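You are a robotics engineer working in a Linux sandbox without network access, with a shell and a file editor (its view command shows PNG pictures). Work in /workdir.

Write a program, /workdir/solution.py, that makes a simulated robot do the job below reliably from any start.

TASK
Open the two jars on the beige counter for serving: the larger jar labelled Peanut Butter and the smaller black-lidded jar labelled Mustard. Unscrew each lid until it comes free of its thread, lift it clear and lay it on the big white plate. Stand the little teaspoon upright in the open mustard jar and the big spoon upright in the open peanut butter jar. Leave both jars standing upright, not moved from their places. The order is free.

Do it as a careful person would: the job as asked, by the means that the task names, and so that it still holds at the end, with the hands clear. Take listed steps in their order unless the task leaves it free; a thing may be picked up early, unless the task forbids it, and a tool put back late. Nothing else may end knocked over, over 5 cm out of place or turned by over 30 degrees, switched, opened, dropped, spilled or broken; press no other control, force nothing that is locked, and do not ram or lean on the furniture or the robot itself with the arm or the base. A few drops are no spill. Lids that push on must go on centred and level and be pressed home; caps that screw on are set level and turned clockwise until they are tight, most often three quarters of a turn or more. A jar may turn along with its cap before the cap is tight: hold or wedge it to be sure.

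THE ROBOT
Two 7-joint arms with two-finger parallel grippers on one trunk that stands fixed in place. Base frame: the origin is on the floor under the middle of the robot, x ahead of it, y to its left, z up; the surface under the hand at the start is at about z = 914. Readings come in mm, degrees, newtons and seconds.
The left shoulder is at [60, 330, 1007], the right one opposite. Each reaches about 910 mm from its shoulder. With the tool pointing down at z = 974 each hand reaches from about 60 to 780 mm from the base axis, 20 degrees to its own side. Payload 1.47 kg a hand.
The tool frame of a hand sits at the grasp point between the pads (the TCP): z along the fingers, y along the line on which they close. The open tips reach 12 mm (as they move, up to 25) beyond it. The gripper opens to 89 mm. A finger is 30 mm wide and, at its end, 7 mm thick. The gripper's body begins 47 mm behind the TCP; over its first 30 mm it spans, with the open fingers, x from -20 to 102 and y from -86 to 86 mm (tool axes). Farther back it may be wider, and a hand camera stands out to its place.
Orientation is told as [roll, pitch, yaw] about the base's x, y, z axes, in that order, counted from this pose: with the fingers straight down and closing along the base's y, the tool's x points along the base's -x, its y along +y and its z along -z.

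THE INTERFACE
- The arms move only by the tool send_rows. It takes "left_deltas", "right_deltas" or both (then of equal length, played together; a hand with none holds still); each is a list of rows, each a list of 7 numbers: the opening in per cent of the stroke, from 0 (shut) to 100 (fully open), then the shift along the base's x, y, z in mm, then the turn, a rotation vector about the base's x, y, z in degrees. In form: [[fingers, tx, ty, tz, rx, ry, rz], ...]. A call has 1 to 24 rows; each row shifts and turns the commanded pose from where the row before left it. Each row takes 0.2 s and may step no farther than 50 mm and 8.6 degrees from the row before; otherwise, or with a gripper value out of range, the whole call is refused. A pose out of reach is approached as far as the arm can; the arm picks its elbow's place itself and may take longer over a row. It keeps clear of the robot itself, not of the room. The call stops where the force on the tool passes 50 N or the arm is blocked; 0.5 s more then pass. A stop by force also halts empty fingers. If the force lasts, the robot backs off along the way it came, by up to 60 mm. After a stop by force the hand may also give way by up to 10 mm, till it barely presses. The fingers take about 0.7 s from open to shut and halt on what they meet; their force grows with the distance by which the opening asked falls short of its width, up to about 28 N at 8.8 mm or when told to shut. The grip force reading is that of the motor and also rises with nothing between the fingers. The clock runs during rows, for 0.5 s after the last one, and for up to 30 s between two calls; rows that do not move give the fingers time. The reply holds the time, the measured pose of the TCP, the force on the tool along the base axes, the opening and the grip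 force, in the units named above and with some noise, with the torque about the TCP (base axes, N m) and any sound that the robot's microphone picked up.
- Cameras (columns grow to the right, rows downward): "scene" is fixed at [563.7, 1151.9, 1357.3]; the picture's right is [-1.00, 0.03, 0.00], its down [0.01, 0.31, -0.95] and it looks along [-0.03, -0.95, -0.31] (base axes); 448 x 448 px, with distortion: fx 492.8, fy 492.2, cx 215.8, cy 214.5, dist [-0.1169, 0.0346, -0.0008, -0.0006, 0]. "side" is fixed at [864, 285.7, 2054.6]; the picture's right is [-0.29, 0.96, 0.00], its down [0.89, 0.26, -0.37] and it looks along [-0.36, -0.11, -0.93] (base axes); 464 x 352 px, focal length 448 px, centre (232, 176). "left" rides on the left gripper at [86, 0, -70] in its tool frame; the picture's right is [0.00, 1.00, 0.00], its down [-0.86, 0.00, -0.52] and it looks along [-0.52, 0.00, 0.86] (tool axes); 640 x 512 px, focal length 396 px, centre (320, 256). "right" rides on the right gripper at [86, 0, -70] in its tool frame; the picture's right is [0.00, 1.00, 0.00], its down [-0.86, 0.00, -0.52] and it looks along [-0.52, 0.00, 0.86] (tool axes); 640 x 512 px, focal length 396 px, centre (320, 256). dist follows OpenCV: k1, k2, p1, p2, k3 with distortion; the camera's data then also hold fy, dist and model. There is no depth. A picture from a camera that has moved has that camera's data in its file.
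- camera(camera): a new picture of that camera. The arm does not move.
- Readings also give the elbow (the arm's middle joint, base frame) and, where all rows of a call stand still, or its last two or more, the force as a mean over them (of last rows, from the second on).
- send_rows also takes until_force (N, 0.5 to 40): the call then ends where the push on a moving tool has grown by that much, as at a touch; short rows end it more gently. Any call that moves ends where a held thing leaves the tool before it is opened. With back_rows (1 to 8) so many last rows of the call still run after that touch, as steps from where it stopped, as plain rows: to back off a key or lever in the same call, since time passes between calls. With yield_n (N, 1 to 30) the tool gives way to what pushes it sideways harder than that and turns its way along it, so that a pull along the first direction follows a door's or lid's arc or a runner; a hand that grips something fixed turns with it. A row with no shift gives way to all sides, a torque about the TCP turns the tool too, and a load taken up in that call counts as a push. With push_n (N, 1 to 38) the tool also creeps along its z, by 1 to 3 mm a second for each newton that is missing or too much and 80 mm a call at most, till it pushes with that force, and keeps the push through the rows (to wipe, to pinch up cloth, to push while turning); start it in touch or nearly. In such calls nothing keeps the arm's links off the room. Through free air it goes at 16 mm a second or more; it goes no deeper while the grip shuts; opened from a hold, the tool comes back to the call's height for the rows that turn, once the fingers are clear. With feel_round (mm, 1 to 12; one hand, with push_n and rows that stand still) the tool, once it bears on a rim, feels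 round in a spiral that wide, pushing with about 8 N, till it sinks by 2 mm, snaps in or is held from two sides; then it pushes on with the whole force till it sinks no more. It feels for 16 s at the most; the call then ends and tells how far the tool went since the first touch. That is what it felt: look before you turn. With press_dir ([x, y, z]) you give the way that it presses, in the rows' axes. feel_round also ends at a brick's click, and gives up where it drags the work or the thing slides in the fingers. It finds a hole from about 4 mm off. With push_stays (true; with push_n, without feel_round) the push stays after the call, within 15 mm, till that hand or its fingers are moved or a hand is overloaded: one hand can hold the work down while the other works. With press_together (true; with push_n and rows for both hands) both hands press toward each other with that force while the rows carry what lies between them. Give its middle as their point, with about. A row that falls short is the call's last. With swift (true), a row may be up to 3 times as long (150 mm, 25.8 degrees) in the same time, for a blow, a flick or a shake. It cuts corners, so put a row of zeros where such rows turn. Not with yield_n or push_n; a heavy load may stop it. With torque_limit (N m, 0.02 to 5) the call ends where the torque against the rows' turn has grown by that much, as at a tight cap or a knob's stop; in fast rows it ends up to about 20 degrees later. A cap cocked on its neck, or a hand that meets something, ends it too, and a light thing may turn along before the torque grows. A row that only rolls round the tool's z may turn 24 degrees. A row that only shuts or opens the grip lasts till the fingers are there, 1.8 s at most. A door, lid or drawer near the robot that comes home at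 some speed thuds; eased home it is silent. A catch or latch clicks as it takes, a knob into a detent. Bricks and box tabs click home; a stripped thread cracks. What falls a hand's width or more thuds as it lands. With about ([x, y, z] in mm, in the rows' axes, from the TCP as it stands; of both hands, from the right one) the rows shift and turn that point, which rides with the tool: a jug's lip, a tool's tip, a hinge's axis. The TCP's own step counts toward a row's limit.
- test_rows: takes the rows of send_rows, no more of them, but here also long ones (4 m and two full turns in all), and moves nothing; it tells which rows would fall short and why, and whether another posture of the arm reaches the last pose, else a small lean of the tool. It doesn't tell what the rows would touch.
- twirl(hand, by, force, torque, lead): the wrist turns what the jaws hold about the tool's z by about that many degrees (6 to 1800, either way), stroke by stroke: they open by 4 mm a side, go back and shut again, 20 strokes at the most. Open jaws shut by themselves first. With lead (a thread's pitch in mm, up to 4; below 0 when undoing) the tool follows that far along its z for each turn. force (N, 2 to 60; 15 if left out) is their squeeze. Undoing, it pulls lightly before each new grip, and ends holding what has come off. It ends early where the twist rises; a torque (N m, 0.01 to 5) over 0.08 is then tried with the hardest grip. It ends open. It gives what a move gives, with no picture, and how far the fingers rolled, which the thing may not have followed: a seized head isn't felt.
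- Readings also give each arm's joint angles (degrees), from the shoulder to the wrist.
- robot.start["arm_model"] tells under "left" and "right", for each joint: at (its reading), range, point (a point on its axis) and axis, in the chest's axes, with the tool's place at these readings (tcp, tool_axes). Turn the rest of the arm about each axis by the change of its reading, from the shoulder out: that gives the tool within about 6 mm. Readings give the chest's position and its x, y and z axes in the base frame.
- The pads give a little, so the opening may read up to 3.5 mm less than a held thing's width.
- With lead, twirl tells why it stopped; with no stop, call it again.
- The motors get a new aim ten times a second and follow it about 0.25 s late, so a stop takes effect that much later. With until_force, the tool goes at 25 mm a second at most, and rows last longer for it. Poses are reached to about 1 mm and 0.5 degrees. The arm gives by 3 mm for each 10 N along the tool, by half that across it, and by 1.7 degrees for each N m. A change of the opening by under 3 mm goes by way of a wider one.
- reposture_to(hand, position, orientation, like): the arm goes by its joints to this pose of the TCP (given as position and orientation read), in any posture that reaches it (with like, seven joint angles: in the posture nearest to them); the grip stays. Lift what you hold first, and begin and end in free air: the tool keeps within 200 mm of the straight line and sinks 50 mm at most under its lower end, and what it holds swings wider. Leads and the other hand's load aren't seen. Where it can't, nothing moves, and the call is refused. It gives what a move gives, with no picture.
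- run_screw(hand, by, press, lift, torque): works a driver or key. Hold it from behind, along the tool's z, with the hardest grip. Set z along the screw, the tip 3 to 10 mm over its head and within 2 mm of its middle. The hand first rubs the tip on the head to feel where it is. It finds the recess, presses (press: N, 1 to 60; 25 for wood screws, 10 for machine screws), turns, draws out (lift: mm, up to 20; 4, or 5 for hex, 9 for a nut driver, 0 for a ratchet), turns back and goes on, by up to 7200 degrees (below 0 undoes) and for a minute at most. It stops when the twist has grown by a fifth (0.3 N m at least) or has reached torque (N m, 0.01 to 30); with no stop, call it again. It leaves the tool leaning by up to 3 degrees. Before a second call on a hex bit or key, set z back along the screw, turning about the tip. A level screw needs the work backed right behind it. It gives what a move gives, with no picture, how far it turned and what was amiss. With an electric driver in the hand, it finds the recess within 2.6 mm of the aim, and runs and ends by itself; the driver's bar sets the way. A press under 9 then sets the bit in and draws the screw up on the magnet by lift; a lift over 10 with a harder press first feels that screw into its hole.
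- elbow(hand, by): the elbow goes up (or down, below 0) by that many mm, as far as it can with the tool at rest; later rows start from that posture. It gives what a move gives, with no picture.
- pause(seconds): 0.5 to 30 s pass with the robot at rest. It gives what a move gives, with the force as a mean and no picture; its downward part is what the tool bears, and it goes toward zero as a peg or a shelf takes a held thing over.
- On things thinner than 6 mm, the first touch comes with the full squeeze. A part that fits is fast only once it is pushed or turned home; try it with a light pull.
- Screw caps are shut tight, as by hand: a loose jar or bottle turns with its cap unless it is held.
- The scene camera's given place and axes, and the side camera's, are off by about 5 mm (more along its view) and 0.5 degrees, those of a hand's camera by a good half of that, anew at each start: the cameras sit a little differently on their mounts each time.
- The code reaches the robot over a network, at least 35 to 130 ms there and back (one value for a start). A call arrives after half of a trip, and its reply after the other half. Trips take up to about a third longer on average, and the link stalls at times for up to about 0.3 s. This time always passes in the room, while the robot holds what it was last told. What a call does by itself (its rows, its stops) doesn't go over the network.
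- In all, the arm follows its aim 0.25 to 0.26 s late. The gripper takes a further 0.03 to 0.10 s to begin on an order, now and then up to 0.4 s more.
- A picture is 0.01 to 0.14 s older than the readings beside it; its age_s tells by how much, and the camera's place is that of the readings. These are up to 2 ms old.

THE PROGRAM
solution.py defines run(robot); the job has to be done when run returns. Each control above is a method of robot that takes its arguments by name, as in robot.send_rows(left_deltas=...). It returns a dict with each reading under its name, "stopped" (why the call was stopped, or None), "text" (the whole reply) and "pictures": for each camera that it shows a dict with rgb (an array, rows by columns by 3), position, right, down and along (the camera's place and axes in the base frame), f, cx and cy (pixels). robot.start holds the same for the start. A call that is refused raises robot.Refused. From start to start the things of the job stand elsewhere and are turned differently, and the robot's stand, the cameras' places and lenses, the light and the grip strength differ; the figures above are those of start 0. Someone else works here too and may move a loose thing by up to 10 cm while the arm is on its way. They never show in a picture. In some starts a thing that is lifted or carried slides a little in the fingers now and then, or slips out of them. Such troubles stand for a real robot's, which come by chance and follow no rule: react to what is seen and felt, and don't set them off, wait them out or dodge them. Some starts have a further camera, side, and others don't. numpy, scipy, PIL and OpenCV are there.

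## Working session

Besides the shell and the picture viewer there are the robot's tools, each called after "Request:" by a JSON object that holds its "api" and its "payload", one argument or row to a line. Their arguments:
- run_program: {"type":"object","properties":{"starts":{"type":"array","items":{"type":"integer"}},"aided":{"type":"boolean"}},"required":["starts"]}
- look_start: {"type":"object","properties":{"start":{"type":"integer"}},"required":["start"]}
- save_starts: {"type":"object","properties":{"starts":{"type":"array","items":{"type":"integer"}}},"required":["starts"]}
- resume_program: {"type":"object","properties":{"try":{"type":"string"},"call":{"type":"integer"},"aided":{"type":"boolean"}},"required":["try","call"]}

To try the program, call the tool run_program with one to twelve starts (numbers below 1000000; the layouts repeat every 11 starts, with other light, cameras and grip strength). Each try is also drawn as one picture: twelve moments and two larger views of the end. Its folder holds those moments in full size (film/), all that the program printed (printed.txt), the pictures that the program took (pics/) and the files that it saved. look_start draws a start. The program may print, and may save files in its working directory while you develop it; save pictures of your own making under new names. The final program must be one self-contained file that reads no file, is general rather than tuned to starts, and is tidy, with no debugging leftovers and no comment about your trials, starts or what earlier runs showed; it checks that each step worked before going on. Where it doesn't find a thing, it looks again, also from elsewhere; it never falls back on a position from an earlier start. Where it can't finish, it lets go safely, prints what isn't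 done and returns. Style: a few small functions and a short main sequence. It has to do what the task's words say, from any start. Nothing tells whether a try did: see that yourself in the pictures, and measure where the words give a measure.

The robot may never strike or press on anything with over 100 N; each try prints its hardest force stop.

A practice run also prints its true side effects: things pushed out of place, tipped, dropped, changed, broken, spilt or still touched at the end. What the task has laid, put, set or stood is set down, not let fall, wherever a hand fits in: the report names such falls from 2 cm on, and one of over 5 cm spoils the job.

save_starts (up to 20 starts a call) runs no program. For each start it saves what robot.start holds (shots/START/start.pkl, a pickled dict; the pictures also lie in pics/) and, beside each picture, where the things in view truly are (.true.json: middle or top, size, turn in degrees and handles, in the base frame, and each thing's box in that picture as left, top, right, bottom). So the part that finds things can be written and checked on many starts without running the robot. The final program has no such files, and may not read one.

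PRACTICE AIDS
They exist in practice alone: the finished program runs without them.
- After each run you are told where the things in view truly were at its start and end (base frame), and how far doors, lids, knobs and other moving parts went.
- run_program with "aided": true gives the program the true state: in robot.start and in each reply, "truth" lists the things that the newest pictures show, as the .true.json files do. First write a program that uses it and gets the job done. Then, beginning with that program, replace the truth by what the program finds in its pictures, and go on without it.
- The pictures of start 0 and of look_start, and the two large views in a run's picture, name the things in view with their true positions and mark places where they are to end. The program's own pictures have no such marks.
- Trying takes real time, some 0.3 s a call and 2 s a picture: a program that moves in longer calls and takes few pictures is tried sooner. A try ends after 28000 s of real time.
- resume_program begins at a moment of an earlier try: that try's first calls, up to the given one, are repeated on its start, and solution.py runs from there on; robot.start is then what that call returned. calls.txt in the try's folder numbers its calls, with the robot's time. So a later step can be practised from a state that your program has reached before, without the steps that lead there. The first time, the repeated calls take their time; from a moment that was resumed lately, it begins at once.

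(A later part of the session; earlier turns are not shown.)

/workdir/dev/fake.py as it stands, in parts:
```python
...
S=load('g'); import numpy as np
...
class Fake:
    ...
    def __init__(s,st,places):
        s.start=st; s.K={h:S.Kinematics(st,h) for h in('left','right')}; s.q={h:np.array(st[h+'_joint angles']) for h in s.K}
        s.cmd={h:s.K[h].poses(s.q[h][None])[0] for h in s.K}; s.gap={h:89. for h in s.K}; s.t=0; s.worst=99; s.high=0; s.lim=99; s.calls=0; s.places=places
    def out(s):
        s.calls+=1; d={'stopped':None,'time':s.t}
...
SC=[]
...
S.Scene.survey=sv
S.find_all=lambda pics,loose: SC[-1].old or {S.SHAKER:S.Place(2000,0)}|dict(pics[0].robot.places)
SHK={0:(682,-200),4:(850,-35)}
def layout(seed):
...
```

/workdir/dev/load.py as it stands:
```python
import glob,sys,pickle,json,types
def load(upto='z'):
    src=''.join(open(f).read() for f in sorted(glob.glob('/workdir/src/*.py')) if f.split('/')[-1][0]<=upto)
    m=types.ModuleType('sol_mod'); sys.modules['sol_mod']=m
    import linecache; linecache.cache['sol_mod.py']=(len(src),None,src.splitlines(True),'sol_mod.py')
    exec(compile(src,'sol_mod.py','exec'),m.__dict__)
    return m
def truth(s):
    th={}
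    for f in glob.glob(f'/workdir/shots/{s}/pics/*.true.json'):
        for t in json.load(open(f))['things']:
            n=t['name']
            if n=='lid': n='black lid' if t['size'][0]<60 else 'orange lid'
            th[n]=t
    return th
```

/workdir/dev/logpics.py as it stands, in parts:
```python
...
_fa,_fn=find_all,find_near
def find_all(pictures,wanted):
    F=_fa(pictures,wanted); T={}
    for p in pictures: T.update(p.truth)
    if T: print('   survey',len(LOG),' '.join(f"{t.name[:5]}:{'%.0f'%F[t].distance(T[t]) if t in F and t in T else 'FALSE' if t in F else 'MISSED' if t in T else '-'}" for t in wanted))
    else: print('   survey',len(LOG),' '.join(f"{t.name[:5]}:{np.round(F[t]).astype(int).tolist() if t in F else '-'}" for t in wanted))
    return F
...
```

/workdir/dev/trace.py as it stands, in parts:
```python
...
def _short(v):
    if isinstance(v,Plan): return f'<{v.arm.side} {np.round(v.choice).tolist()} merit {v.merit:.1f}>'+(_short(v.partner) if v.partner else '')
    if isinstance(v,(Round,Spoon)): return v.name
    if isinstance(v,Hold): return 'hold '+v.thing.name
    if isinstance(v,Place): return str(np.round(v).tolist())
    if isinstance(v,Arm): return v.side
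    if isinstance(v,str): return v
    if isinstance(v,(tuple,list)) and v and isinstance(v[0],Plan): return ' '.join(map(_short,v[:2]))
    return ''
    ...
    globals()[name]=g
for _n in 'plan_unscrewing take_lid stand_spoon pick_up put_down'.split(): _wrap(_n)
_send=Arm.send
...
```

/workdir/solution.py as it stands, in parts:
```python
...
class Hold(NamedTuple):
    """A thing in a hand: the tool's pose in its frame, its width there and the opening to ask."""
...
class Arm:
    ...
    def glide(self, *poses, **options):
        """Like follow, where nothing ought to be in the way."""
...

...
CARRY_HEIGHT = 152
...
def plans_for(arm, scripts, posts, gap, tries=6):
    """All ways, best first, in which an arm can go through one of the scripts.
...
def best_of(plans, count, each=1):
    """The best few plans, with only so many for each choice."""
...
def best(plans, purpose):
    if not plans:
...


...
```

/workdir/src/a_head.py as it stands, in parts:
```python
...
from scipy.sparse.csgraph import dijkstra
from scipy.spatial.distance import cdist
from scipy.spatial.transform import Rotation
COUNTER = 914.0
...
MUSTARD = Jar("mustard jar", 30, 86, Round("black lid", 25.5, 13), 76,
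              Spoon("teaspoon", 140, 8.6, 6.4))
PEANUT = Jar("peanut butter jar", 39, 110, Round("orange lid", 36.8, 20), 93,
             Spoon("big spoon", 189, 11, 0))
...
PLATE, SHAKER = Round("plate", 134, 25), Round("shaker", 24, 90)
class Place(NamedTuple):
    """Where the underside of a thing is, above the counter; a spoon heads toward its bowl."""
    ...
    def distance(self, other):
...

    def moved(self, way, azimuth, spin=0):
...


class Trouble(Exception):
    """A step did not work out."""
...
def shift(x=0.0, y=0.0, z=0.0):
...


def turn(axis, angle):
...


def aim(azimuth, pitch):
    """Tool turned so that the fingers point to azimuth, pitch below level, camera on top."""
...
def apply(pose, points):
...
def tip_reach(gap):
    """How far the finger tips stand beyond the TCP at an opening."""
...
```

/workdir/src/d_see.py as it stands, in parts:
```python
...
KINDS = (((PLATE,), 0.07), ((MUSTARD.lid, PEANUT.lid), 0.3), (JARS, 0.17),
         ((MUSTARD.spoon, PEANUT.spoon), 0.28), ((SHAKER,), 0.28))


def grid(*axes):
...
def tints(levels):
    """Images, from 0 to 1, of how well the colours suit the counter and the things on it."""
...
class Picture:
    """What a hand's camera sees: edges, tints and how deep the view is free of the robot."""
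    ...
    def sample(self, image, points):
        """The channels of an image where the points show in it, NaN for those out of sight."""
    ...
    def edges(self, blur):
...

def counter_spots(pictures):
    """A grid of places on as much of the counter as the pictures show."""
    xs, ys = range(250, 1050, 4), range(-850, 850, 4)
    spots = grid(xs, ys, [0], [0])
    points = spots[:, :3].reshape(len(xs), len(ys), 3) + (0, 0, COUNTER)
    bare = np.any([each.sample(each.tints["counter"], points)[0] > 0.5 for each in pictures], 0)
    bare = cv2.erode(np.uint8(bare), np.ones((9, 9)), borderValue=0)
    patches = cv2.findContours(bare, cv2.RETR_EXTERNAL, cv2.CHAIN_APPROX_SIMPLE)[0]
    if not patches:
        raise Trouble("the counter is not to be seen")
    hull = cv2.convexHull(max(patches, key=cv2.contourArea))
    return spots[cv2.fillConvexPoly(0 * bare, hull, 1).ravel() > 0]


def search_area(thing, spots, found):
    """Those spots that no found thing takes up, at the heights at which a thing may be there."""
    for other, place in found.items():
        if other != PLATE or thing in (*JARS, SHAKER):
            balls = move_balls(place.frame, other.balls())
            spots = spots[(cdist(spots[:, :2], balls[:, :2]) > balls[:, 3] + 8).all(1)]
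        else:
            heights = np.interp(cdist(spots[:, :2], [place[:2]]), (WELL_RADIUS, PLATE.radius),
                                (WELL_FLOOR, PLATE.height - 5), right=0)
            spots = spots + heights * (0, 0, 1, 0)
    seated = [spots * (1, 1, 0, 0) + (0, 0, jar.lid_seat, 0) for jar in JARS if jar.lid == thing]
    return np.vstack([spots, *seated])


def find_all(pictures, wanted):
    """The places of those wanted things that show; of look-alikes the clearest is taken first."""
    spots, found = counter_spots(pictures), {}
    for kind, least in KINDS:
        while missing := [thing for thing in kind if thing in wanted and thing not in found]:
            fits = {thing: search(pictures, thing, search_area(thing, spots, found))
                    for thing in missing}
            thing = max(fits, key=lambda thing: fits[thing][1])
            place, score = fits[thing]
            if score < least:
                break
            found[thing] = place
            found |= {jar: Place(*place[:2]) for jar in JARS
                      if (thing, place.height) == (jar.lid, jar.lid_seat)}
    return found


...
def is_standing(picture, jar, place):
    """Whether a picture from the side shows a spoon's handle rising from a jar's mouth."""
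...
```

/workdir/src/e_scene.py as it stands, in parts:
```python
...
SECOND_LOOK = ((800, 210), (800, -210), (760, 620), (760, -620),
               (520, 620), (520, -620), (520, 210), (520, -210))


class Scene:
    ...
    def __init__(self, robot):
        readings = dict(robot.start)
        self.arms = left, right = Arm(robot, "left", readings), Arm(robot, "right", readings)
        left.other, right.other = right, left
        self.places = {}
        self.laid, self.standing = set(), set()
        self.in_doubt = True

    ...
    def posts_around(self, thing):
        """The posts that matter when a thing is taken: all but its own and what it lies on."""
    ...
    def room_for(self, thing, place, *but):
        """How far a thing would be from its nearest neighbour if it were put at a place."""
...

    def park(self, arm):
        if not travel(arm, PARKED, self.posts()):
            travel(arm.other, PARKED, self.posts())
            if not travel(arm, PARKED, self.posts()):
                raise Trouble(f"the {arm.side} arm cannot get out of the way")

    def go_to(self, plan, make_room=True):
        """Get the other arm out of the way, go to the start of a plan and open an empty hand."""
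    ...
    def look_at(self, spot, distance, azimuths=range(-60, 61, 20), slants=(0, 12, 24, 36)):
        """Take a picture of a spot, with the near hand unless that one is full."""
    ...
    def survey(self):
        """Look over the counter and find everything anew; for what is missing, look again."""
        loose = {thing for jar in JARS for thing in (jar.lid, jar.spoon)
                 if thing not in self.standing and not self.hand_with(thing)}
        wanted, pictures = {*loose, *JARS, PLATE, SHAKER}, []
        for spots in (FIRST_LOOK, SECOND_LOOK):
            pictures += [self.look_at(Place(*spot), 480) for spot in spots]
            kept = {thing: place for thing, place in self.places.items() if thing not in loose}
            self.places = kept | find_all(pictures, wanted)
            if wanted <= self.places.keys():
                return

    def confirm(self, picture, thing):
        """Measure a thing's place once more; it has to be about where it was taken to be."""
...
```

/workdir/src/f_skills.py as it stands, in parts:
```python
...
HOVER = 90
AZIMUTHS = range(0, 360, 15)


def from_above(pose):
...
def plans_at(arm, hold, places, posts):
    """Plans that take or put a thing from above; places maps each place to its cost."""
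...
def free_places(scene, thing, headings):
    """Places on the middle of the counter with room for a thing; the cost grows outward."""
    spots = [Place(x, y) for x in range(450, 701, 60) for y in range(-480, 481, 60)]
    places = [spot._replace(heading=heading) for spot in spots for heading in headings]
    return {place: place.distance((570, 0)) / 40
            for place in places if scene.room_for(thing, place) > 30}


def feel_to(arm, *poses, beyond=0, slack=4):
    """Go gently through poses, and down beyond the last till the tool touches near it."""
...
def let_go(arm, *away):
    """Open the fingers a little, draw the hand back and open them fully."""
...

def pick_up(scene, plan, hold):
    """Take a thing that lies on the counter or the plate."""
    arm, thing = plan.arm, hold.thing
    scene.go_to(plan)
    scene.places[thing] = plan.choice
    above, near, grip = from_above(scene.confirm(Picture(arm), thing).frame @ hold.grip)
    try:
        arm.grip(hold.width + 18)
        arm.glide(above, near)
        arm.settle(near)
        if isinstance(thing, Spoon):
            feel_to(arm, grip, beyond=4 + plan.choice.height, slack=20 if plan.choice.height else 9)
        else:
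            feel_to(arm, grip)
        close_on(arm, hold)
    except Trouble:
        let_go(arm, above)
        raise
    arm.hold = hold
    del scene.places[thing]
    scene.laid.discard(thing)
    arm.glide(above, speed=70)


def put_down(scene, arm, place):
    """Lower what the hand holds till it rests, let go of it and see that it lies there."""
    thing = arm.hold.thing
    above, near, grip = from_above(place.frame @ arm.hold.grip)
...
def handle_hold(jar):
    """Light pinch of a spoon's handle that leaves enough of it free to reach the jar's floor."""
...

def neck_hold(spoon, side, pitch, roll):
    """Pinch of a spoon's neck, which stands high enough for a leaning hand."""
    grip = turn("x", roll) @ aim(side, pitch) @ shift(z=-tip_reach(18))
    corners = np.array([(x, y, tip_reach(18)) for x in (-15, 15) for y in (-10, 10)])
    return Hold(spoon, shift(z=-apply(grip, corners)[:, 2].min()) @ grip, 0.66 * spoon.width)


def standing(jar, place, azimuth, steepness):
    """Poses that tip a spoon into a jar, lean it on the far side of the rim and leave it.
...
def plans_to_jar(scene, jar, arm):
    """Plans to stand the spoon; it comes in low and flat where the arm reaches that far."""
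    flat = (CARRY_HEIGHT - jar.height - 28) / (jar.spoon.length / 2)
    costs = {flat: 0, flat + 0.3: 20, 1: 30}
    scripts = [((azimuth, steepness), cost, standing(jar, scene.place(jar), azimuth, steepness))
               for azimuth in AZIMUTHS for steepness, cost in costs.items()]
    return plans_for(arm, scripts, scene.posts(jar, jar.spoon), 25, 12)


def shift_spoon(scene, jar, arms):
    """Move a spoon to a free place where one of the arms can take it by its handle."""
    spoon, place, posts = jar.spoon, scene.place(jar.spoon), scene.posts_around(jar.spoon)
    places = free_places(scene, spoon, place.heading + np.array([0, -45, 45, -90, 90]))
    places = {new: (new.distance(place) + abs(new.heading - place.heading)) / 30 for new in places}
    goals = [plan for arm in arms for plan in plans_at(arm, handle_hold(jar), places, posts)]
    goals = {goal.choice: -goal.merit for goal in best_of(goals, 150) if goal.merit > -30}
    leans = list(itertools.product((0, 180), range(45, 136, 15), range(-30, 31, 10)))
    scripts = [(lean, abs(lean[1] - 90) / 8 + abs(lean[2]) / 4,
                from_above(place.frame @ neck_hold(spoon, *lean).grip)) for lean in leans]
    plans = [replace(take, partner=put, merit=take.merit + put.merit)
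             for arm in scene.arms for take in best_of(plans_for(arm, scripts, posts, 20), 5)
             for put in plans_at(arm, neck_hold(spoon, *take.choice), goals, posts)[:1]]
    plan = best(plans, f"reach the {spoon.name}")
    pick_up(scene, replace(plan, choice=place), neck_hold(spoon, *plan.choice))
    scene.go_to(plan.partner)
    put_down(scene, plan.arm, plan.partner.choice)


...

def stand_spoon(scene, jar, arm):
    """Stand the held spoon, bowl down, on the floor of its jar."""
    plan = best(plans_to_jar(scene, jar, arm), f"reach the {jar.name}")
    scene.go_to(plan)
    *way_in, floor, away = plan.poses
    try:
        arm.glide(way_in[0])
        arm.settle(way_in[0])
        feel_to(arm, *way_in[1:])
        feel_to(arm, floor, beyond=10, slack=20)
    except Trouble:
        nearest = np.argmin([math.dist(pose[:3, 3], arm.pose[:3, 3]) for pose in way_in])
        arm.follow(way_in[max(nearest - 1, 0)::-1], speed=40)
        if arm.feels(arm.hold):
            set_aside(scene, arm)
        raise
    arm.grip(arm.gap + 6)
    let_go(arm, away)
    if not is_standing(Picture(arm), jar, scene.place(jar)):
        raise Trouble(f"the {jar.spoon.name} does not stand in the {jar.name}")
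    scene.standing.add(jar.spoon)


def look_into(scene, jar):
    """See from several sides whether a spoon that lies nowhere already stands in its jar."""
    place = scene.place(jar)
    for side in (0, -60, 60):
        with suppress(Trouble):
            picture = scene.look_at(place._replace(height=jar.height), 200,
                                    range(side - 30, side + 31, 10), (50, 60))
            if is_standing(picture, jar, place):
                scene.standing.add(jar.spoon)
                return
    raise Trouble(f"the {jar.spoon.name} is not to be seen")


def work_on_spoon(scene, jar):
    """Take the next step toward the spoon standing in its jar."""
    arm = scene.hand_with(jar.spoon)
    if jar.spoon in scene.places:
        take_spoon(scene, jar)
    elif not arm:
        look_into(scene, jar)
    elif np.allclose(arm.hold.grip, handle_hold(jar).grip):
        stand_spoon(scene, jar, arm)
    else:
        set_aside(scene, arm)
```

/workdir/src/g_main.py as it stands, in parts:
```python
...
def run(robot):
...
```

```bash
cd /workdir; export OMP_NUM_THREADS=1 OPENBLAS_NUM_THREADS=1; sed -i "s/'plan_unscrewing take_lid stand_spoon pick_up put_down'/'plan_unscrewing take_lid stand_spoon pick_up put_down shift_spoon set_aside'/" dev/trace.py; python dev/fake.py 0 1 2 3 4 5 -v > /tmp/f1.txt & python dev/fake.py 6 7 8 9 10 -v > /tmp/f2.txt; wait; cat /tmp/f1.txt /tmp/f2.txt | cut -c1-330 | grep -v -e put_down -e 'job is done'
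```

```text
seed 0 lids [True, True] spoons 2 time 246 calls 144 cpu 35 armroom 16 limit 31  high 152 aside 0 shift 0 {}
{'peanut butter jar': [521.0, 149.0, 0.0, 0.0], 'plate': [736.0, 91.0, 0.0, 0.0], 'mustard jar': [407.0, -148.0, 0.0, 0.0], 'teaspoon': [487.0, -46.0, 0.0, 21.0], 'big spoon': [629.0, 481.0, 0.0, 67.0], 'black lid': [407.0, -148.0, 76.0, 0.0], 'orange lid': [521.0, 149.0, 93.0, 0.0], 'shaker': [682.0, -200.0, 0.0, 0.0]}
[15] plan_unscrewing mustard jar -> <left [330, 60] merit -28.4><right [150, 16] merit -17.3> cpu 7.4 
[80] plan_unscrewing peanut butter jar -> <left [0, 105] merit -20.1><right [0, 10] merit -11.8> cpu 6.8 
[173] pick_up <left [487.0, -46.0, 0.0, 21.0] merit -6.0> hold teaspoon ->  cpu 0.4 
[193] stand_spoon mustard jar left ->  cpu 1.5 z 1055.7 gap 89.0
[208] pick_up <left [629.0, 481.0, 0.0, 67.0] merit -2.4> hold big spoon ->  cpu 0.3 
[229] stand_spoon peanut butter jar left ->  cpu 1.8 z 1079.2 gap 89.0
seed 1 lids [True, True] spoons 2 time 265 calls 162 cpu 33 armroom 11 limit 28  high 152 aside 0 shift 1 {}
{'peanut butter jar': [651.0, 298.0, 0.0, 0.0], 'plate': [689.0, 30.0, 0.0, 0.0], 'mustard jar': [423.0, -221.0, 0.0, 0.0], 'teaspoon': [565.0, -275.0, 0.0, 46.0], 'big spoon': [801.0, 497.0, 0.0, -90.0], 'black lid': [423.0, -221.0, 76.0, 0.0], 'orange lid': [651.0, 298.0, 93.0, 0.0]}
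[17] plan_unscrewing mustard jar -> <left [285, 60] merit -27.5><right [110, 16] merit -17.0> cpu 6.8 
[82] plan_unscrewing peanut butter jar -> <left [75, 105] merit -29.6><right [70, 16] merit -14.5> cpu 5.4 
[168] pick_up <right [565.0, -275.0, 0.0, 46.0] merit -2.7> hold teaspoon ->  cpu 0.4 
[188] stand_spoon mustard jar right ->  cpu 1.7 z 1055.7 gap 89.0
[199] pick_up <left [801.0, 497.0, 0.0, -90.0] merit -17.4><left [690.0, 480.0, 0.0, -45.0] merit -8.6> hold big spoon ->  cpu 0.2 
[208] shift_spoon peanut butter jar ->  cpu 3.3 
[221] pick_up <left [690.0, 480.0, 0.0, -45.0] merit -2.1> hold big spoon ->  cpu 0.3 
[247] stand_spoon peanut butter jar left ->  cpu 2.2 z 1079.2 gap 89.0
seed 2 lids [True, True] spoons 2 time 246 calls 145 cpu 29 armroom 15 limit 18  high 154 aside 0 shift 0 {}
{'peanut butter jar': [351.0, -162.0, 0.0, 0.0], 'plate': [751.0, 63.0, 0.0, 0.0], 'mustard jar': [392.0, -295.0, 0.0, 0.0], 'teaspoon': [630.0, -485.0, 0.0, 171.0], 'big spoon': [536.0, 195.0, 0.0, 104.0], 'orange lid': [351.0, -162.0, 93.0, 0.0], 'black lid': [392.0, -295.0, 76.0, 0.0]}
[16] plan_unscrewing mustard jar -> <left [285, 60] merit -27.8><right [110, 16] merit -17.1> cpu 5.0 
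[81] plan_unscrewing peanut butter jar -> <left [180, 105] merit -22.5><right [180, 10] merit -12.7> cpu 7.1 
[170] pick_up <right [630.0, -485.0, 0.0, 171.0] merit -2.8> hold teaspoon ->  cpu 0.3 
[190] stand_spoon mustard jar right ->  cpu 1.7 z 1055.7 gap 89.0
[203] pick_up <left [536.0, 195.0, 0.0, 104.0] merit -2.2> hold big spoon ->  cpu 0.2 
[228] stand_spoon peanut butter jar left ->  cpu 1.5 z 1079.2 gap 89.0
seed 3 lids [True, True] spoons 2 time 240 calls 146 cpu 26 armroom 13 limit 12  high 155 aside 0 shift 0 {}
{'peanut butter jar': [547.0, 302.0, 0.0, 0.0], 'plate': [797.0, 179.0, 0.0, 0.0], 'mustard jar': [642.0, -176.0, 0.0, 0.0], 'teaspoon': [419.0, -318.0, 0.0, 35.0], 'big spoon': [517.0, 549.0, 0.0, 10.0], 'black lid': [642.0, -176.0, 76.0, 0.0], 'orange lid': [547.0, 302.0, 93.0, 0.0]}
[16] plan_unscrewing mustard jar -> <left [300, 45] merit -49.2><right [100, 10] merit -27.2> cpu 5.6 
[78] plan_unscrewing peanut butter jar -> <left [90, 120] merit -19.8><right [100, 10] merit -9.3> cpu 5.0 
[162] pick_up <right [419.0, -318.0, 0.0, 35.0] merit -12.6> hold teaspoon ->  cpu 0.3 
[181] stand_spoon mustard jar right ->  cpu 1.7 z 1055.7 gap 89.0
[194] pick_up <left [517.0, 549.0, 0.0, 10.0] merit -3.9> hold big spoon ->  cpu 0.3 
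[221] stand_spoon peanut butter jar left ->  cpu 1.7 z 1079.2 gap 89.0
seed 4 lids [True, True] spoons 2 time 240 calls 140 cpu 25 armroom 8 limit 32  high 152 aside 0 shift 0 {}
{'peanut butter jar': [564.0, 266.0, 0.0, 0.0], 'plate': [879.0, 240.0, 0.0, 0.0], 'mustard jar': [533.0, 101.0, 0.0, 0.0], 'teaspoon': [573.0, -97.0, 0.0, 12.0], 'big spoon': [521.0, 456.0, 0.0, -90.0], 'black lid': [533.0, 101.0, 76.0, 0.0], 'orange lid': [564.0, 266.0, 93.0, 0.0], 'shaker': [850.0, -35.0, 0.0, 0.0]}
[15] plan_unscrewing mustard jar -> <left [255, 45] merit -34.7><right [80, 24] merit -13.8> cpu 6.4 
[78] plan_unscrewing peanut butter jar -> <left [285, 45] merit -50.6><right [110, 24] merit -26.4> cpu 4.3 
[165] pick_up <left [573.0, -97.0, 0.0, 12.0] merit -3.0> hold teaspoon ->  cpu 0.3 
[187] stand_spoon mustard jar left ->  cpu 1.5 z 1055.7 gap 89.0
[200] pick_up <left [521.0, 456.0, 0.0, -90.0] merit -1.3> hold big spoon ->  cpu 0.2 
[223] stand_spoon peanut butter jar left ->  cpu 1.2 z 1079.2 gap 89.0
seed 5 lids [True, True] spoons 2 time 262 calls 157 cpu 35 armroom 16 limit 22  high 152 aside 0 shift 1 {}
{'peanut butter jar': [531.0, 279.0, 0.0, 0.0], 'plate': [629.0, 58.0, 0.0, 0.0], 'mustard jar': [455.0, -295.0, 0.0, 0.0], 'teaspoon': [618.0, -211.0, 0.0, 37.0], 'big spoon': [772.0, 266.0, 0.0, -168.0], 'black lid': [455.0, -295.0, 76.0, 0.0], 'orange lid': [531.0, 279.0, 93.0, 0.0]}
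[16] plan_unscrewing mustard jar -> <left [300, 60] merit -25.9><right [120, 16] merit -16.3> cpu 7.6 
[77] plan_unscrewing peanut butter jar -> <left [15, 105] merit -18.4><right [20, 10] merit -12.1> cpu 6.9 
[167] pick_up <right [618.0, -211.0, 0.0, 37.0] merit -14.1> hold teaspoon ->  cpu 0.3 
[187] stand_spoon mustard jar right ->  cpu 2.0 z 1055.7 gap 89.0
[199] pick_up <left [772.0, 266.0, 0.0, -168.0] merit -13.0><left [630.0, 420.0, 0.0, -168.0] merit -9.5> hold big spoon ->  cpu 0.2 
[207] shift_spoon peanut butter jar ->  cpu 1.8 
[218] pick_up <left [630.0, 420.0, 0.0, -168.0] merit -1.4> hold big spoon ->  cpu 0.1 
[245] stand_spoon peanut butter jar left ->  cpu 1.3 z 1079.2 gap 89.0
seed 6 lids [True, True] spoons 2 time 248 calls 146 cpu 33 armroom 16 limit 12  high 152 aside 0 shift 0 {}
{'peanut butter jar': [511.0, 193.0, 0.0, 0.0], 'plate': [728.0, 90.0, 0.0, 0.0], 'mustard jar': [452.0, -124.0, 0.0, 0.0], 'teaspoon': [708.0, -306.0, 0.0, 76.0], 'big spoon': [555.0, 311.0, 0.0, -18.0], 'black lid': [452.0, -124.0, 76.0, 0.0], 'orange lid': [511.0, 193.0, 93.0, 0.0]}
[16] plan_unscrewing mustard jar -> <left [300, 60] merit -26.0><right [120, 16] merit -16.0> cpu 7.7 
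[77] plan_unscrewing peanut butter jar -> <left [15, 105] merit -19.6><right [10, 10] merit -12.0> cpu 7.3 
[167] pick_up <right [708.0, -306.0, 0.0, 76.0] merit -1.7> hold teaspoon ->  cpu 0.3 
[189] stand_spoon mustard jar right ->  cpu 2.0 z 1055.7 gap 89.0
[207] pick_up <left [555.0, 311.0, 0.0, -18.0] merit -3.5> hold big spoon ->  cpu 0.2 
[229] stand_spoon peanut butter jar left ->  cpu 1.0 z 1079.2 gap 89.0
seed 7 lids [True, True] spoons 2 time 271 calls 156 cpu 46 armroom 16 limit 32  high 156 aside 0 shift 1 {}
{'peanut butter jar': [399.0, 120.0, 0.0, 0.0], 'plate': [759.0, 125.0, 0.0, 0.0], 'mustard jar': [385.0, -58.0, 0.0, 0.0], 'teaspoon': [572.0, -247.0, 0.0, -25.0], 'big spoon': [788.0, 434.0, 0.0, 14.0], 'black lid': [385.0, -58.0, 76.0, 0.0], 'orange lid': [399.0, 120.0, 93.0, 0.0]}
[15] plan_unscrewing mustard jar -> <left [330, 60] merit -31.1><right [150, 16] merit -16.1> cpu 6.2 
[78] plan_unscrewing peanut butter jar -> <left [0, 105] merit -20.1><right [0, 10] merit -12.3> cpu 7.3 
[171] pick_up <right [572.0, -247.0, 0.0, -25.0] merit -3.1> hold teaspoon ->  cpu 0.3 
[190] stand_spoon mustard jar right ->  cpu 1.5 z 1055.7 gap 89.0
[207] pick_up <left [788.0, 434.0, 0.0, 14.0] merit -14.7><left [690.0, 420.0, 0.0, -31.0] merit -9.4> hold big spoon ->  cpu 0.3 
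[215] shift_spoon peanut butter jar ->  cpu 5.5 
[228] pick_up <left [690.0, 420.0, 0.0, -31.0] merit -1.4> hold big spoon ->  cpu 0.3 
[253] stand_spoon peanut butter jar left ->  cpu 1.7 z 1079.2 gap 89.0
seed 8 lids [True, True] spoons 2 time 262 calls 162 cpu 37 armroom 11 limit 15  high 152 aside 0 shift 1 {}
{'peanut butter jar': [601.0, -205.0, 0.0, 0.0], 'plate': [681.0, 91.0, 0.0, 0.0], 'mustard jar': [473.0, -172.0, 0.0, 0.0], 'teaspoon': [446.0, -499.0, 0.0, 150.0], 'big spoon': [611.0, 340.0, 0.0, -25.0], 'black lid': [473.0, -172.0, 76.0, 0.0], 'orange lid': [601.0, -205.0, 93.0, 0.0]}
[16] plan_unscrewing mustard jar -> <right [150, 60] merit -32.5><left [340, 16] merit -18.6> cpu 7.6 
[90] plan_unscrewing peanut butter jar -> <right [60, 60] merit -24.0><left [250, 16] merit -10.5> cpu 5.0 
[170] pick_up <right [446.0, -499.0, 0.0, 150.0] merit -1.2> hold teaspoon ->  cpu 0.3 
[191] stand_spoon mustard jar right ->  cpu 1.8 z 1055.7 gap 89.0
[204] pick_up <left [611.0, 340.0, 0.0, -25.0] merit -14.8><left [450.0, 120.0, 0.0, -70.0] merit -13.8> hold big spoon ->  cpu 0.3 
[212] shift_spoon peanut butter jar ->  cpu 2.3 
[224] pick_up <right [450.0, 120.0, 0.0, -70.0] merit -1.7> hold big spoon ->  cpu 0.4 
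[245] stand_spoon peanut butter jar right ->  cpu 1.3 z 1079.2 gap 89.0
seed 9 lids [True, True] spoons 2 time 249 calls 148 cpu 33 armroom 12 limit 19  high 152 aside 0 shift 0 {}
{'peanut butter jar': [377.0, 4.0, 0.0, 0.0], 'plate': [822.0, 30.0, 0.0, 0.0], 'mustard jar': [585.0, -318.0, 0.0, 0.0], 'teaspoon': [685.0, -426.0, 0.0, 16.0], 'big spoon': [522.0, 292.0, 0.0, -129.0], 'orange lid': [377.0, 4.0, 93.0, 0.0], 'black lid': [585.0, -318.0, 76.0, 0.0]}
[16] plan_unscrewing mustard jar -> <right [90, 35] merit -36.8><left [270, 24] merit -16.9> cpu 4.1 
[85] plan_unscrewing peanut butter jar -> <left [345, 120] merit -27.6><right [340, 10] merit -12.5> cpu 7.3 
[169] pick_up <right [685.0, -426.0, 0.0, 16.0] merit -2.6> hold teaspoon ->  cpu 0.3 
[189] stand_spoon mustard jar right ->  cpu 1.9 z 1055.7 gap 89.0
[206] pick_up <left [522.0, 292.0, 0.0, -129.0] merit -1.7> hold big spoon ->  cpu 0.3 
[233] stand_spoon peanut butter jar left ->  cpu 1.8 z 1079.2 gap 89.0
seed 10 lids [True, True] spoons 2 time 266 calls 156 cpu 55 armroom 10 limit 13  high 463 aside 0 shift 1 {}
{'peanut butter jar': [486.0, 204.0, 0.0, 0.0], 'plate': [807.0, -20.0, 0.0, 0.0], 'mustard jar': [367.0, -151.0, 0.0, 0.0], 'teaspoon': [732.0, -381.0, 0.0, 168.0], 'big spoon': [640.0, 327.0, 0.0, 54.0], 'black lid': [367.0, -151.0, 76.0, 0.0], 'orange lid': [486.0, 204.0, 93.0, 0.0]}
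[16] plan_unscrewing mustard jar -> <right [165, 45] merit -34.5><left [340, 24] merit -14.2> cpu 6.4 
[89] plan_unscrewing peanut butter jar -> <right [75, 60] merit -22.3><left [260, 10] merit -9.8> cpu 5.6 
[165] pick_up <right [732.0, -381.0, 0.0, 168.0] merit -10.4><right [630.0, -360.0, 0.0, 168.0] merit -6.8> hold teaspoon ->  cpu 0.2 
[173] shift_spoon mustard jar ->  cpu 6.7 
[185] pick_up <right [630.0, -360.0, 0.0, 168.0] merit -1.6> hold teaspoon ->  cpu 0.2 
[205] stand_spoon mustard jar right ->  cpu 1.0 z 1055.7 gap 89.0
[228] pick_up <left [640.0, 327.0, 0.0, 54.0] merit -6.6> hold big spoon ->  cpu 0.1 
[249] stand_spoon peanut butter jar left ->  cpu 1.2 z 1079.2 gap 89.0
```

```bash
cd /workdir; export OMP_NUM_THREADS=1 OPENBLAS_NUM_THREADS=1; cat > /tmp/h.py <<'E'
import sys; sys.path.insert(0,'/workdir/dev')
import fake,inspect,warnings,numpy as np
from fake import *
warnings.simplefilter('ignore')
oc=Fake.check
def ck(s):
    h=s.high; oc(s)
    if s.high>h and s.high>200: print(round(s.high),[(a.side,a.hold and a.hold.thing.name,s.q[a.side].round()) for a in SC[-1].arms],[f'{f.function}:{f.lineno}' for f in inspect.stack()[2:12] if 'sol_mod' in f.filename],file=sys.stderr)
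Fake.check=ck
S.RNG=np.random.default_rng(10); st,P=layout(10); r=Fake(st,P); S.run(r)
E
python /tmp/h.py 2>&1 | cut -c1-400
```

```text
[16] plan_unscrewing mustard jar -> <right [165, 45] merit -34.5><left [340, 24] merit -14.2> cpu 6.4 
220 [('left', None, array([110.,  16., -20., 118., 101., -56., -54.])), ('right', 'black lid', array([ -16.,    3.,   23.,   81.,    2.,  115., -117.]))] ['swing:335', 'swing_through:549', 'travel:566', 'park:914', 'go_to:924', 'lay_lid:1191', 'work_on_lid:1200', 'attempt:1352']
251 [('left', None, array([110.,  16., -20., 118., 101., -56., -54.])), ('right', 'black lid', array([ -19.,   -1.,   20.,   80.,    2.,  113., -106.]))] ['swing:335', 'swing_through:549', 'travel:566', 'park:914', 'go_to:924', 'lay_lid:1191', 'work_on_lid:1200', 'attempt:1352']
283 [('left', None, array([110.,  16., -20., 118., 101., -56., -54.])), ('right', 'black lid', array([-21.,  -5.,  16.,  79.,   1., 111., -95.]))] ['swing:335', 'swing_through:549', 'travel:566', 'park:914', 'go_to:924', 'lay_lid:1191', 'work_on_lid:1200', 'attempt:1352']
318 [('left', None, array([110.,  16., -20., 118., 101., -56., -54.])), ('right', 'black lid', array([-24.,  -9.,  13.,  79.,   1., 109., -84.]))] ['swing:335', 'swing_through:549', 'travel:566', 'park:914', 'go_to:924', 'lay_lid:1191', 'work_on_lid:1200', 'attempt:1352']
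354 [('left', None, array([110.,  16., -20., 118., 101., -56., -54.])), ('right', 'black lid', array([-27., -13.,  10.,  78.,   1., 106., -73.]))] ['swing:335', 'swing_through:549', 'travel:566', 'park:914', 'go_to:924', 'lay_lid:1191', 'work_on_lid:1200', 'attempt:1352']
390 [('left', None, array([110.,  16., -20., 118., 101., -56., -54.])), ('right', 'black lid', array([-30., -17.,   7.,  77.,   1., 104., -62.]))] ['swing:335', 'swing_through:549', 'travel:566', 'park:914', 'go_to:924', 'lay_lid:1191', 'work_on_lid:1200', 'attempt:1352']
427 [('left', None, array([110.,  16., -20., 118., 101., -56., -54.])), ('right', 'black lid', array([-32., -21.,   3.,  76.,   0., 102., -51.]))] ['swing:335', 'swing_through:549', 'travel:566', 'park:914', 'go_to:924', 'lay_lid:1191', 'work_on_lid:1200', 'attempt:1352']
463 [('left', None, array([110.,  16., -20., 118., 101., -56., -54.])), ('right', 'black lid', array([-35., -25.,   0.,  75.,   0., 100., -40.]))] ['swing:335', 'swing_through:549', 'travel:566', 'park:914', 'go_to:924', 'lay_lid:1191', 'work_on_lid:1200', 'attempt:1352']
[89] put_down right [836.0, -54.0, 6.0, 45.0] ->  cpu 0.1 z 1038.0 gap 89.0
[89] plan_unscrewing peanut butter jar -> <right [75, 60] merit -22.3><left [260, 10] merit -9.8> cpu 5.4 
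[152] put_down right [774.0, -15.0, 6.0, 0.0] ->  cpu 0.1 z 1034.1 gap 89.0
[165] pick_up <right [732.0, -381.0, 0.0, 168.0] merit -10.4><right [630.0, -360.0, 0.0, 168.0] merit -6.8> hold teaspoon ->  cpu 0.3 
[173] put_down right [630.0, -360.0, 0.0, 168.0] ->  cpu 0.1 z 1032.0 gap 89.0
[173] shift_spoon mustard jar ->  cpu 6.3 
[185] pick_up <right [630.0, -360.0, 0.0, 168.0] merit -1.6> hold teaspoon ->  cpu 0.3 
[205] stand_spoon mustard jar right ->  cpu 1.6 z 1055.7 gap 89.0
[228] pick_up <left [640.0, 327.0, 0.0, 54.0] merit -6.6> hold big spoon ->  cpu 0.1 
[249] stand_spoon peanut butter jar left ->  cpu 1.1 z 1079.2 gap 89.0
The job is done.
```

```bash
cd /workdir; python - <<'E'
import re
def sub(path, old, new):
    s=open(path).read(); assert s.count(old)==1,(path,old,s.count(old)); open(path,'w').write(s.replace(old,new))
sub('src/a_head.py','from scipy.spatial.distance import cdist','from scipy.spatial import ConvexHull\nfrom scipy.spatial.distance import cdist')
s=open('src/d_see.py').read()
a=s.index('def counter_spots'); b=s.index('def search_area')
s=s[:a]+'''def find_edges(pictures):
    """Lines (a, b, c) round as much of the counter as shows; on it a x + b y + c is below 0."""
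    points = grid(*COUNTER_GRID, [COUNTER]).reshape(*map(len, COUNTER_GRID), 3)
    bare = np.any([each.sample(each.tints["counter"], points)[0] > 0.5 for each in pictures], 0)
    bare = cv2.erode(np.uint8(bare), np.ones((9, 9)), borderValue=0)
    patches = cv2.findContours(bare, cv2.RETR_EXTERNAL, cv2.CHAIN_APPROX_SIMPLE)[0]
    if max(map(cv2.contourArea, patches), default=0) < 1000:
        raise Trouble("the counter is not to be seen")
    columns, rows = max(patches, key=cv2.contourArea)[:, 0].T
    return ConvexHull(points[rows, columns, :2]).equations


def margin(edges, places):
    """How far places lie from the nearest edge of the counter, below 0 beyond it."""
    return -(np.array(places)[..., :2] @ edges[:, :2].T + edges[:, 2]).max(-1)


'''+s[b:]
s=s.replace('''def find_all(pictures, wanted):''','''def find_all(pictures, edges, wanted):''')
s=s.replace('''    spots, found = counter_spots(pictures), {}
''','''    spots, found = grid(*COUNTER_GRID, [0], [0]), {}
    spots = spots[margin(edges, spots) > -1]
''')
s=s.replace('''         ((MUSTARD.spoon, PEANUT.spoon), 0.28), ((SHAKER,), 0.28))
''','''         ((MUSTARD.spoon, PEANUT.spoon), 0.28), ((SHAKER,), 0.28))
COUNTER_GRID = range(250, 1050, 4), range(-850, 850, 4)
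''')
open('src/d_see.py','w').write(s)

sub('src/e_scene.py','''        self.places = {}
''','''        self.places, self.edges = {}, None
''')
sub('src/e_scene.py','''            self.places = kept | find_all(pictures, wanted)
''','''            self.edges = find_edges(pictures)
            self.places = kept | find_all(pictures, self.edges, wanted)
''')
sub('src/e_scene.py','''    def park(self, arm):
''','''    def exposure(self, place):
        """By how much a place is too near the counter's edge."""
        return max(0, SAFE_MARGIN - margin(self.edges, place))

    def park(self, arm):
''')
sub('src/e_scene.py','''               (520, 620), (520, -620), (520, 210), (520, -210))
''','''               (520, 620), (520, -620), (520, 210), (520, -210))
SAFE_MARGIN = 130
''')

f='src/f_skills.py'
sub(f,'''def pick_up(scene, plan, hold):
    """Take a thing that lies on the counter or the plate."""
''','''def grasp(scene, plan, hold):
    """Close the fingers on a thing that lies on the counter or the plate."""
''')
sub(f,'''    scene.laid.discard(thing)
    arm.glide(above, speed=70)
''','''    scene.laid.discard(thing)


def pick_up(scene, plan, hold):
    grasp(scene, plan, hold)
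    plan.arm.glide(shift(z=HOVER) @ plan.arm.commanded, speed=70)
''')
sub(f,'''    return {place: place.distance((570, 0)) / 40
            for place in places if scene.room_for(thing, place) > 30}
''','''    return {place: place.distance(MIDDLE) / 40
            for place in places if scene.room_for(thing, place) > 30 and not scene.exposure(place)}
''')
sub(f,'''AZIMUTHS = range(0, 360, 15)
''','''AZIMUTHS = range(0, 360, 15)
MIDDLE = 570, 0
''')
sub(f,'''def neck_hold(spoon, side, pitch, roll):
    """Pinch of a spoon's neck, which stands high enough for a leaning hand."""
    grip = turn("x", roll) @ aim(side, pitch) @ shift(z=-tip_reach(18))
    corners = np.array([(x, y, tip_reach(18)) for x in (-15, 15) for y in (-10, 10)])
    return Hold(spoon, shift(z=-apply(grip, corners)[:, 2].min()) @ grip, 0.66 * spoon.width)
''','''def leaning_hold(spoon, part, side, pitch, roll=0):
    """Pinch of a part of a lying spoon by a leaning hand whose fingers touch the counter."""
    along, width, opening = {"end": (-0.41, spoon.width, spoon.opening),
                             "neck": (0, 0.66 * spoon.width, 0),
                             "bowl": (0.33, 0.21 * spoon.length, 0.21 * spoon.length - 5)}[part]
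    grip = turn("x", roll) @ aim(side, pitch) @ shift(z=-tip_reach(18))
    corners = np.array([(x, y, tip_reach(18)) for x in (-15, 15) for y in (-10, 10)])
    lowest = apply(grip, corners)[:, 2].min()
    return Hold(spoon, shift(along * spoon.length, 0, -lowest) @ grip, width, opening)
''')
sub(f,'''    flat = (CARRY_HEIGHT - jar.height - 28) / (jar.spoon.length / 2)
    costs = {flat: 0, flat + 0.3: 20, 1: 30}
    scripts = [((azimuth, steepness), cost, standing(jar, scene.place(jar), azimuth, steepness))
               for azimuth in AZIMUTHS for steepness, cost in costs.items()]
''','''    place, half = scene.place(jar), jar.spoon.length / 2
    flat = (CARRY_HEIGHT - jar.height - 28) / half
    scripts = [((azimuth, steepness), cost + scene.exposure(place.moved(half, azimuth)) / 8,
                standing(jar, place, azimuth, steepness)) for azimuth in AZIMUTHS
               for steepness, cost in ((flat, 0), (flat + 0.3, 20), (1, 30))]
''')
s=open(f).read()
a=s.index('def shift_spoon'); b=s.index('def stand_spoon')
s=s[:a]+'''def plans_to_slide(scene, spoon):
    """Plans that draw a spoon over the counter, away from its edge and from other things."""
    def drawback(place):
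        crowding = max(0, 70 - scene.room_for(spoon, place))
        return (crowding + 2 * scene.exposure(place)) / 4 + place.distance(MIDDLE) / 20

    here = scene.place(spoon)
    least = min(scene.room_for(spoon, here), 10) - 2
    goals = [here.moved(*move) for move in grid((60, 110), AZIMUTHS[::2], (-30, 0, 30))]
    goals = [goal for goal in sorted(goals, key=drawback) if drawback(goal) < drawback(here) - 2
             and all(scene.room_for(spoon, Place(*at)) > least for at in np.linspace(here, goal, 9))]
    scripts = []
    for lean in itertools.product(("neck", "end", "bowl"), (0, 180), range(45, 136, 15)):
        grip = leaning_hold(spoon, *lean).grip
        cost = abs(lean[2] - 90) / 8 + 5 * (lean[0] != "neck")
        scripts += [((lean, goal), cost + drawback(goal), from_above(here.frame @ grip)
                     + from_above(goal.frame @ grip)[::-1]) for goal in goals[:10]]
    return [plan for arm in scene.arms for plan in plans_for(arm, scripts, scene.posts(spoon), 30)]


def slide_spoon(scene, spoon, plans):
    """Draw a spoon over the counter to a better place and see that it lies there."""
    plan = best(plans, f"reach the {spoon.name}")
    arm, (lean, goal), here = plan.arm, plan.choice, scene.place(spoon)
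    grasp(scene, replace(plan, choice=here), leaning_hold(spoon, *lean))
    start = shift(z=3) @ arm.commanded
    try:
        arm.glide(start)
        feel_to(arm, goal.frame @ np.linalg.inv(here.frame) @ start)
    finally:
        let_go(arm, shift(z=HOVER) @ arm.commanded)
    scene.places[spoon] = goal
    scene.confirm(Picture(arm), spoon)


def shift_spoon(scene, jar, arms):
    """Carry a spoon to a free place where one of the arms can take it by its handle."""
    spoon, place, posts = jar.spoon, scene.place(jar.spoon), scene.posts_around(jar.spoon)
    places = free_places(scene, spoon, place.heading + np.array([0, -45, 45, -90, 90]))
    places = {new: (new.distance(place) + abs(new.heading - place.heading)) / 30 for new in places}
    goals = [plan for arm in arms for plan in plans_at(arm, handle_hold(jar), places, posts)]
    goals = {goal.choice: -goal.merit for goal in best_of(goals, 150) if goal.merit > -30}
    leans = itertools.product(["neck"], (0, 180), range(45, 136, 15), range(-30, 31, 10))
    scripts = [(lean, abs(lean[2] - 90) / 8 + abs(lean[3]) / 4,
                from_above(place.frame @ leaning_hold(spoon, *lean).grip)) for lean in leans]
    plans = [replace(take, partner=put, merit=take.merit + put.merit)
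             for arm in scene.arms for take in best_of(plans_for(arm, scripts, posts, 20), 5)
             for put in plans_at(arm, leaning_hold(spoon, *take.choice), goals, posts)[:1]]
    if not plans:
        slide_spoon(scene, spoon, plans_to_slide(scene, spoon))
        return
    plan = best(plans, "carry it")
    pick_up(scene, replace(plan, choice=place), leaning_hold(spoon, *plan.choice))
    scene.go_to(plan.partner)
    put_down(scene, plan.arm, plan.partner.choice)


def take_spoon(scene, jar):
    """See that a jar stands ready, and take its spoon with an arm that reaches both."""
    hold, here, posts = handle_hold(jar), scene.place(jar.spoon), scene.posts_around(jar.spoon)
    if scene.exposure(here) > 30 and (slides := plans_to_slide(scene, jar.spoon)):
        slide_spoon(scene, jar.spoon, slides)
        return
    scene.confirm(scene.look_at(scene.place(jar), 320), jar)
    merits = {arm: plan.merit for arm in scene.arms for plan in plans_to_jar(scene, jar, arm)[:1]}
    arms = [arm for arm in merits if merits[arm] > max(merits.values()) - 15]
    plans = [plan for arm in arms for _ in range(3)
             for plan in plans_at(arm, hold, {here: 0}, posts) if plan.merit > -35]
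    if plans:
        pick_up(scene, best(plans, "take it"), hold)
    else:
        shift_spoon(scene, jar, arms)


'''+s[b:]
a=s.index('def look_into'); b=s.index('def work_on_spoon')
s=s[:a]+'''def look_into(scene, jar):
    """See whether a spoon that lies nowhere stands in its jar: it has to show from two sides."""
    place, sightings = scene.place(jar), 0
    for side in (0, -60, 60, -120, 120):
        with suppress(Trouble):
            picture = scene.look_at(place._replace(height=jar.height), 200,
                                    range(side - 10, side + 11, 10), (50, 60))
            sightings += is_standing(picture, jar, place)
        if sightings > 1:
            scene.standing.add(jar.spoon)
            return
    raise Trouble(f"the {jar.spoon.name} is not to be seen")


'''+s[b:]
open(f,'w').write(s)

# dev tools
sub('dev/logpics.py','''def find_all(pictures,wanted):
    F=_fa(pictures,wanted)''','''def find_all(pictures,edges,wanted):
    F=_fa(pictures,edges,wanted)''')
sub('dev/fake.py','S.find_all=lambda pics,loose:','''NEAR={}
S.find_edges=lambda pics: np.array([(-1,0,pics[0].robot.near),(1,0,-1000),(0,1,-700),(0,-1,-700)],float)
S.find_all=lambda pics,edges,loose:''')
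sub('dev/fake.py','s.places=places\n','s.places=places; s.near=min(374,min(p.x for p in places.values())-46)\n')
sub('dev/trace.py',"shift_spoon set_aside'","shift_spoon set_aside slide_spoon look_into'")
sub('dev/trace.py',"{np.round(v.choice).tolist()}","{[np.round(c).tolist() if not isinstance(c,tuple) or isinstance(c,Place) else c for c in v.choice]}")
E
grep -n "counter_spots\|neck_hold" -r src dev | head; dev/build.sh g; awk 'length>100' solution.py; wc -l solution.py
```

```text
dev/p20.py:15:    sp=S.counter_spots(Ps); hull=cv2.convexHull(np.float32(sp[:,:2]))
dev/p18.py:14:        spots=S.counter_spots(Ps)
             and all(scene.room_for(spoon, Place(*at)) > least for at in np.linspace(here, goal, 9))]
1467 solution.py
```

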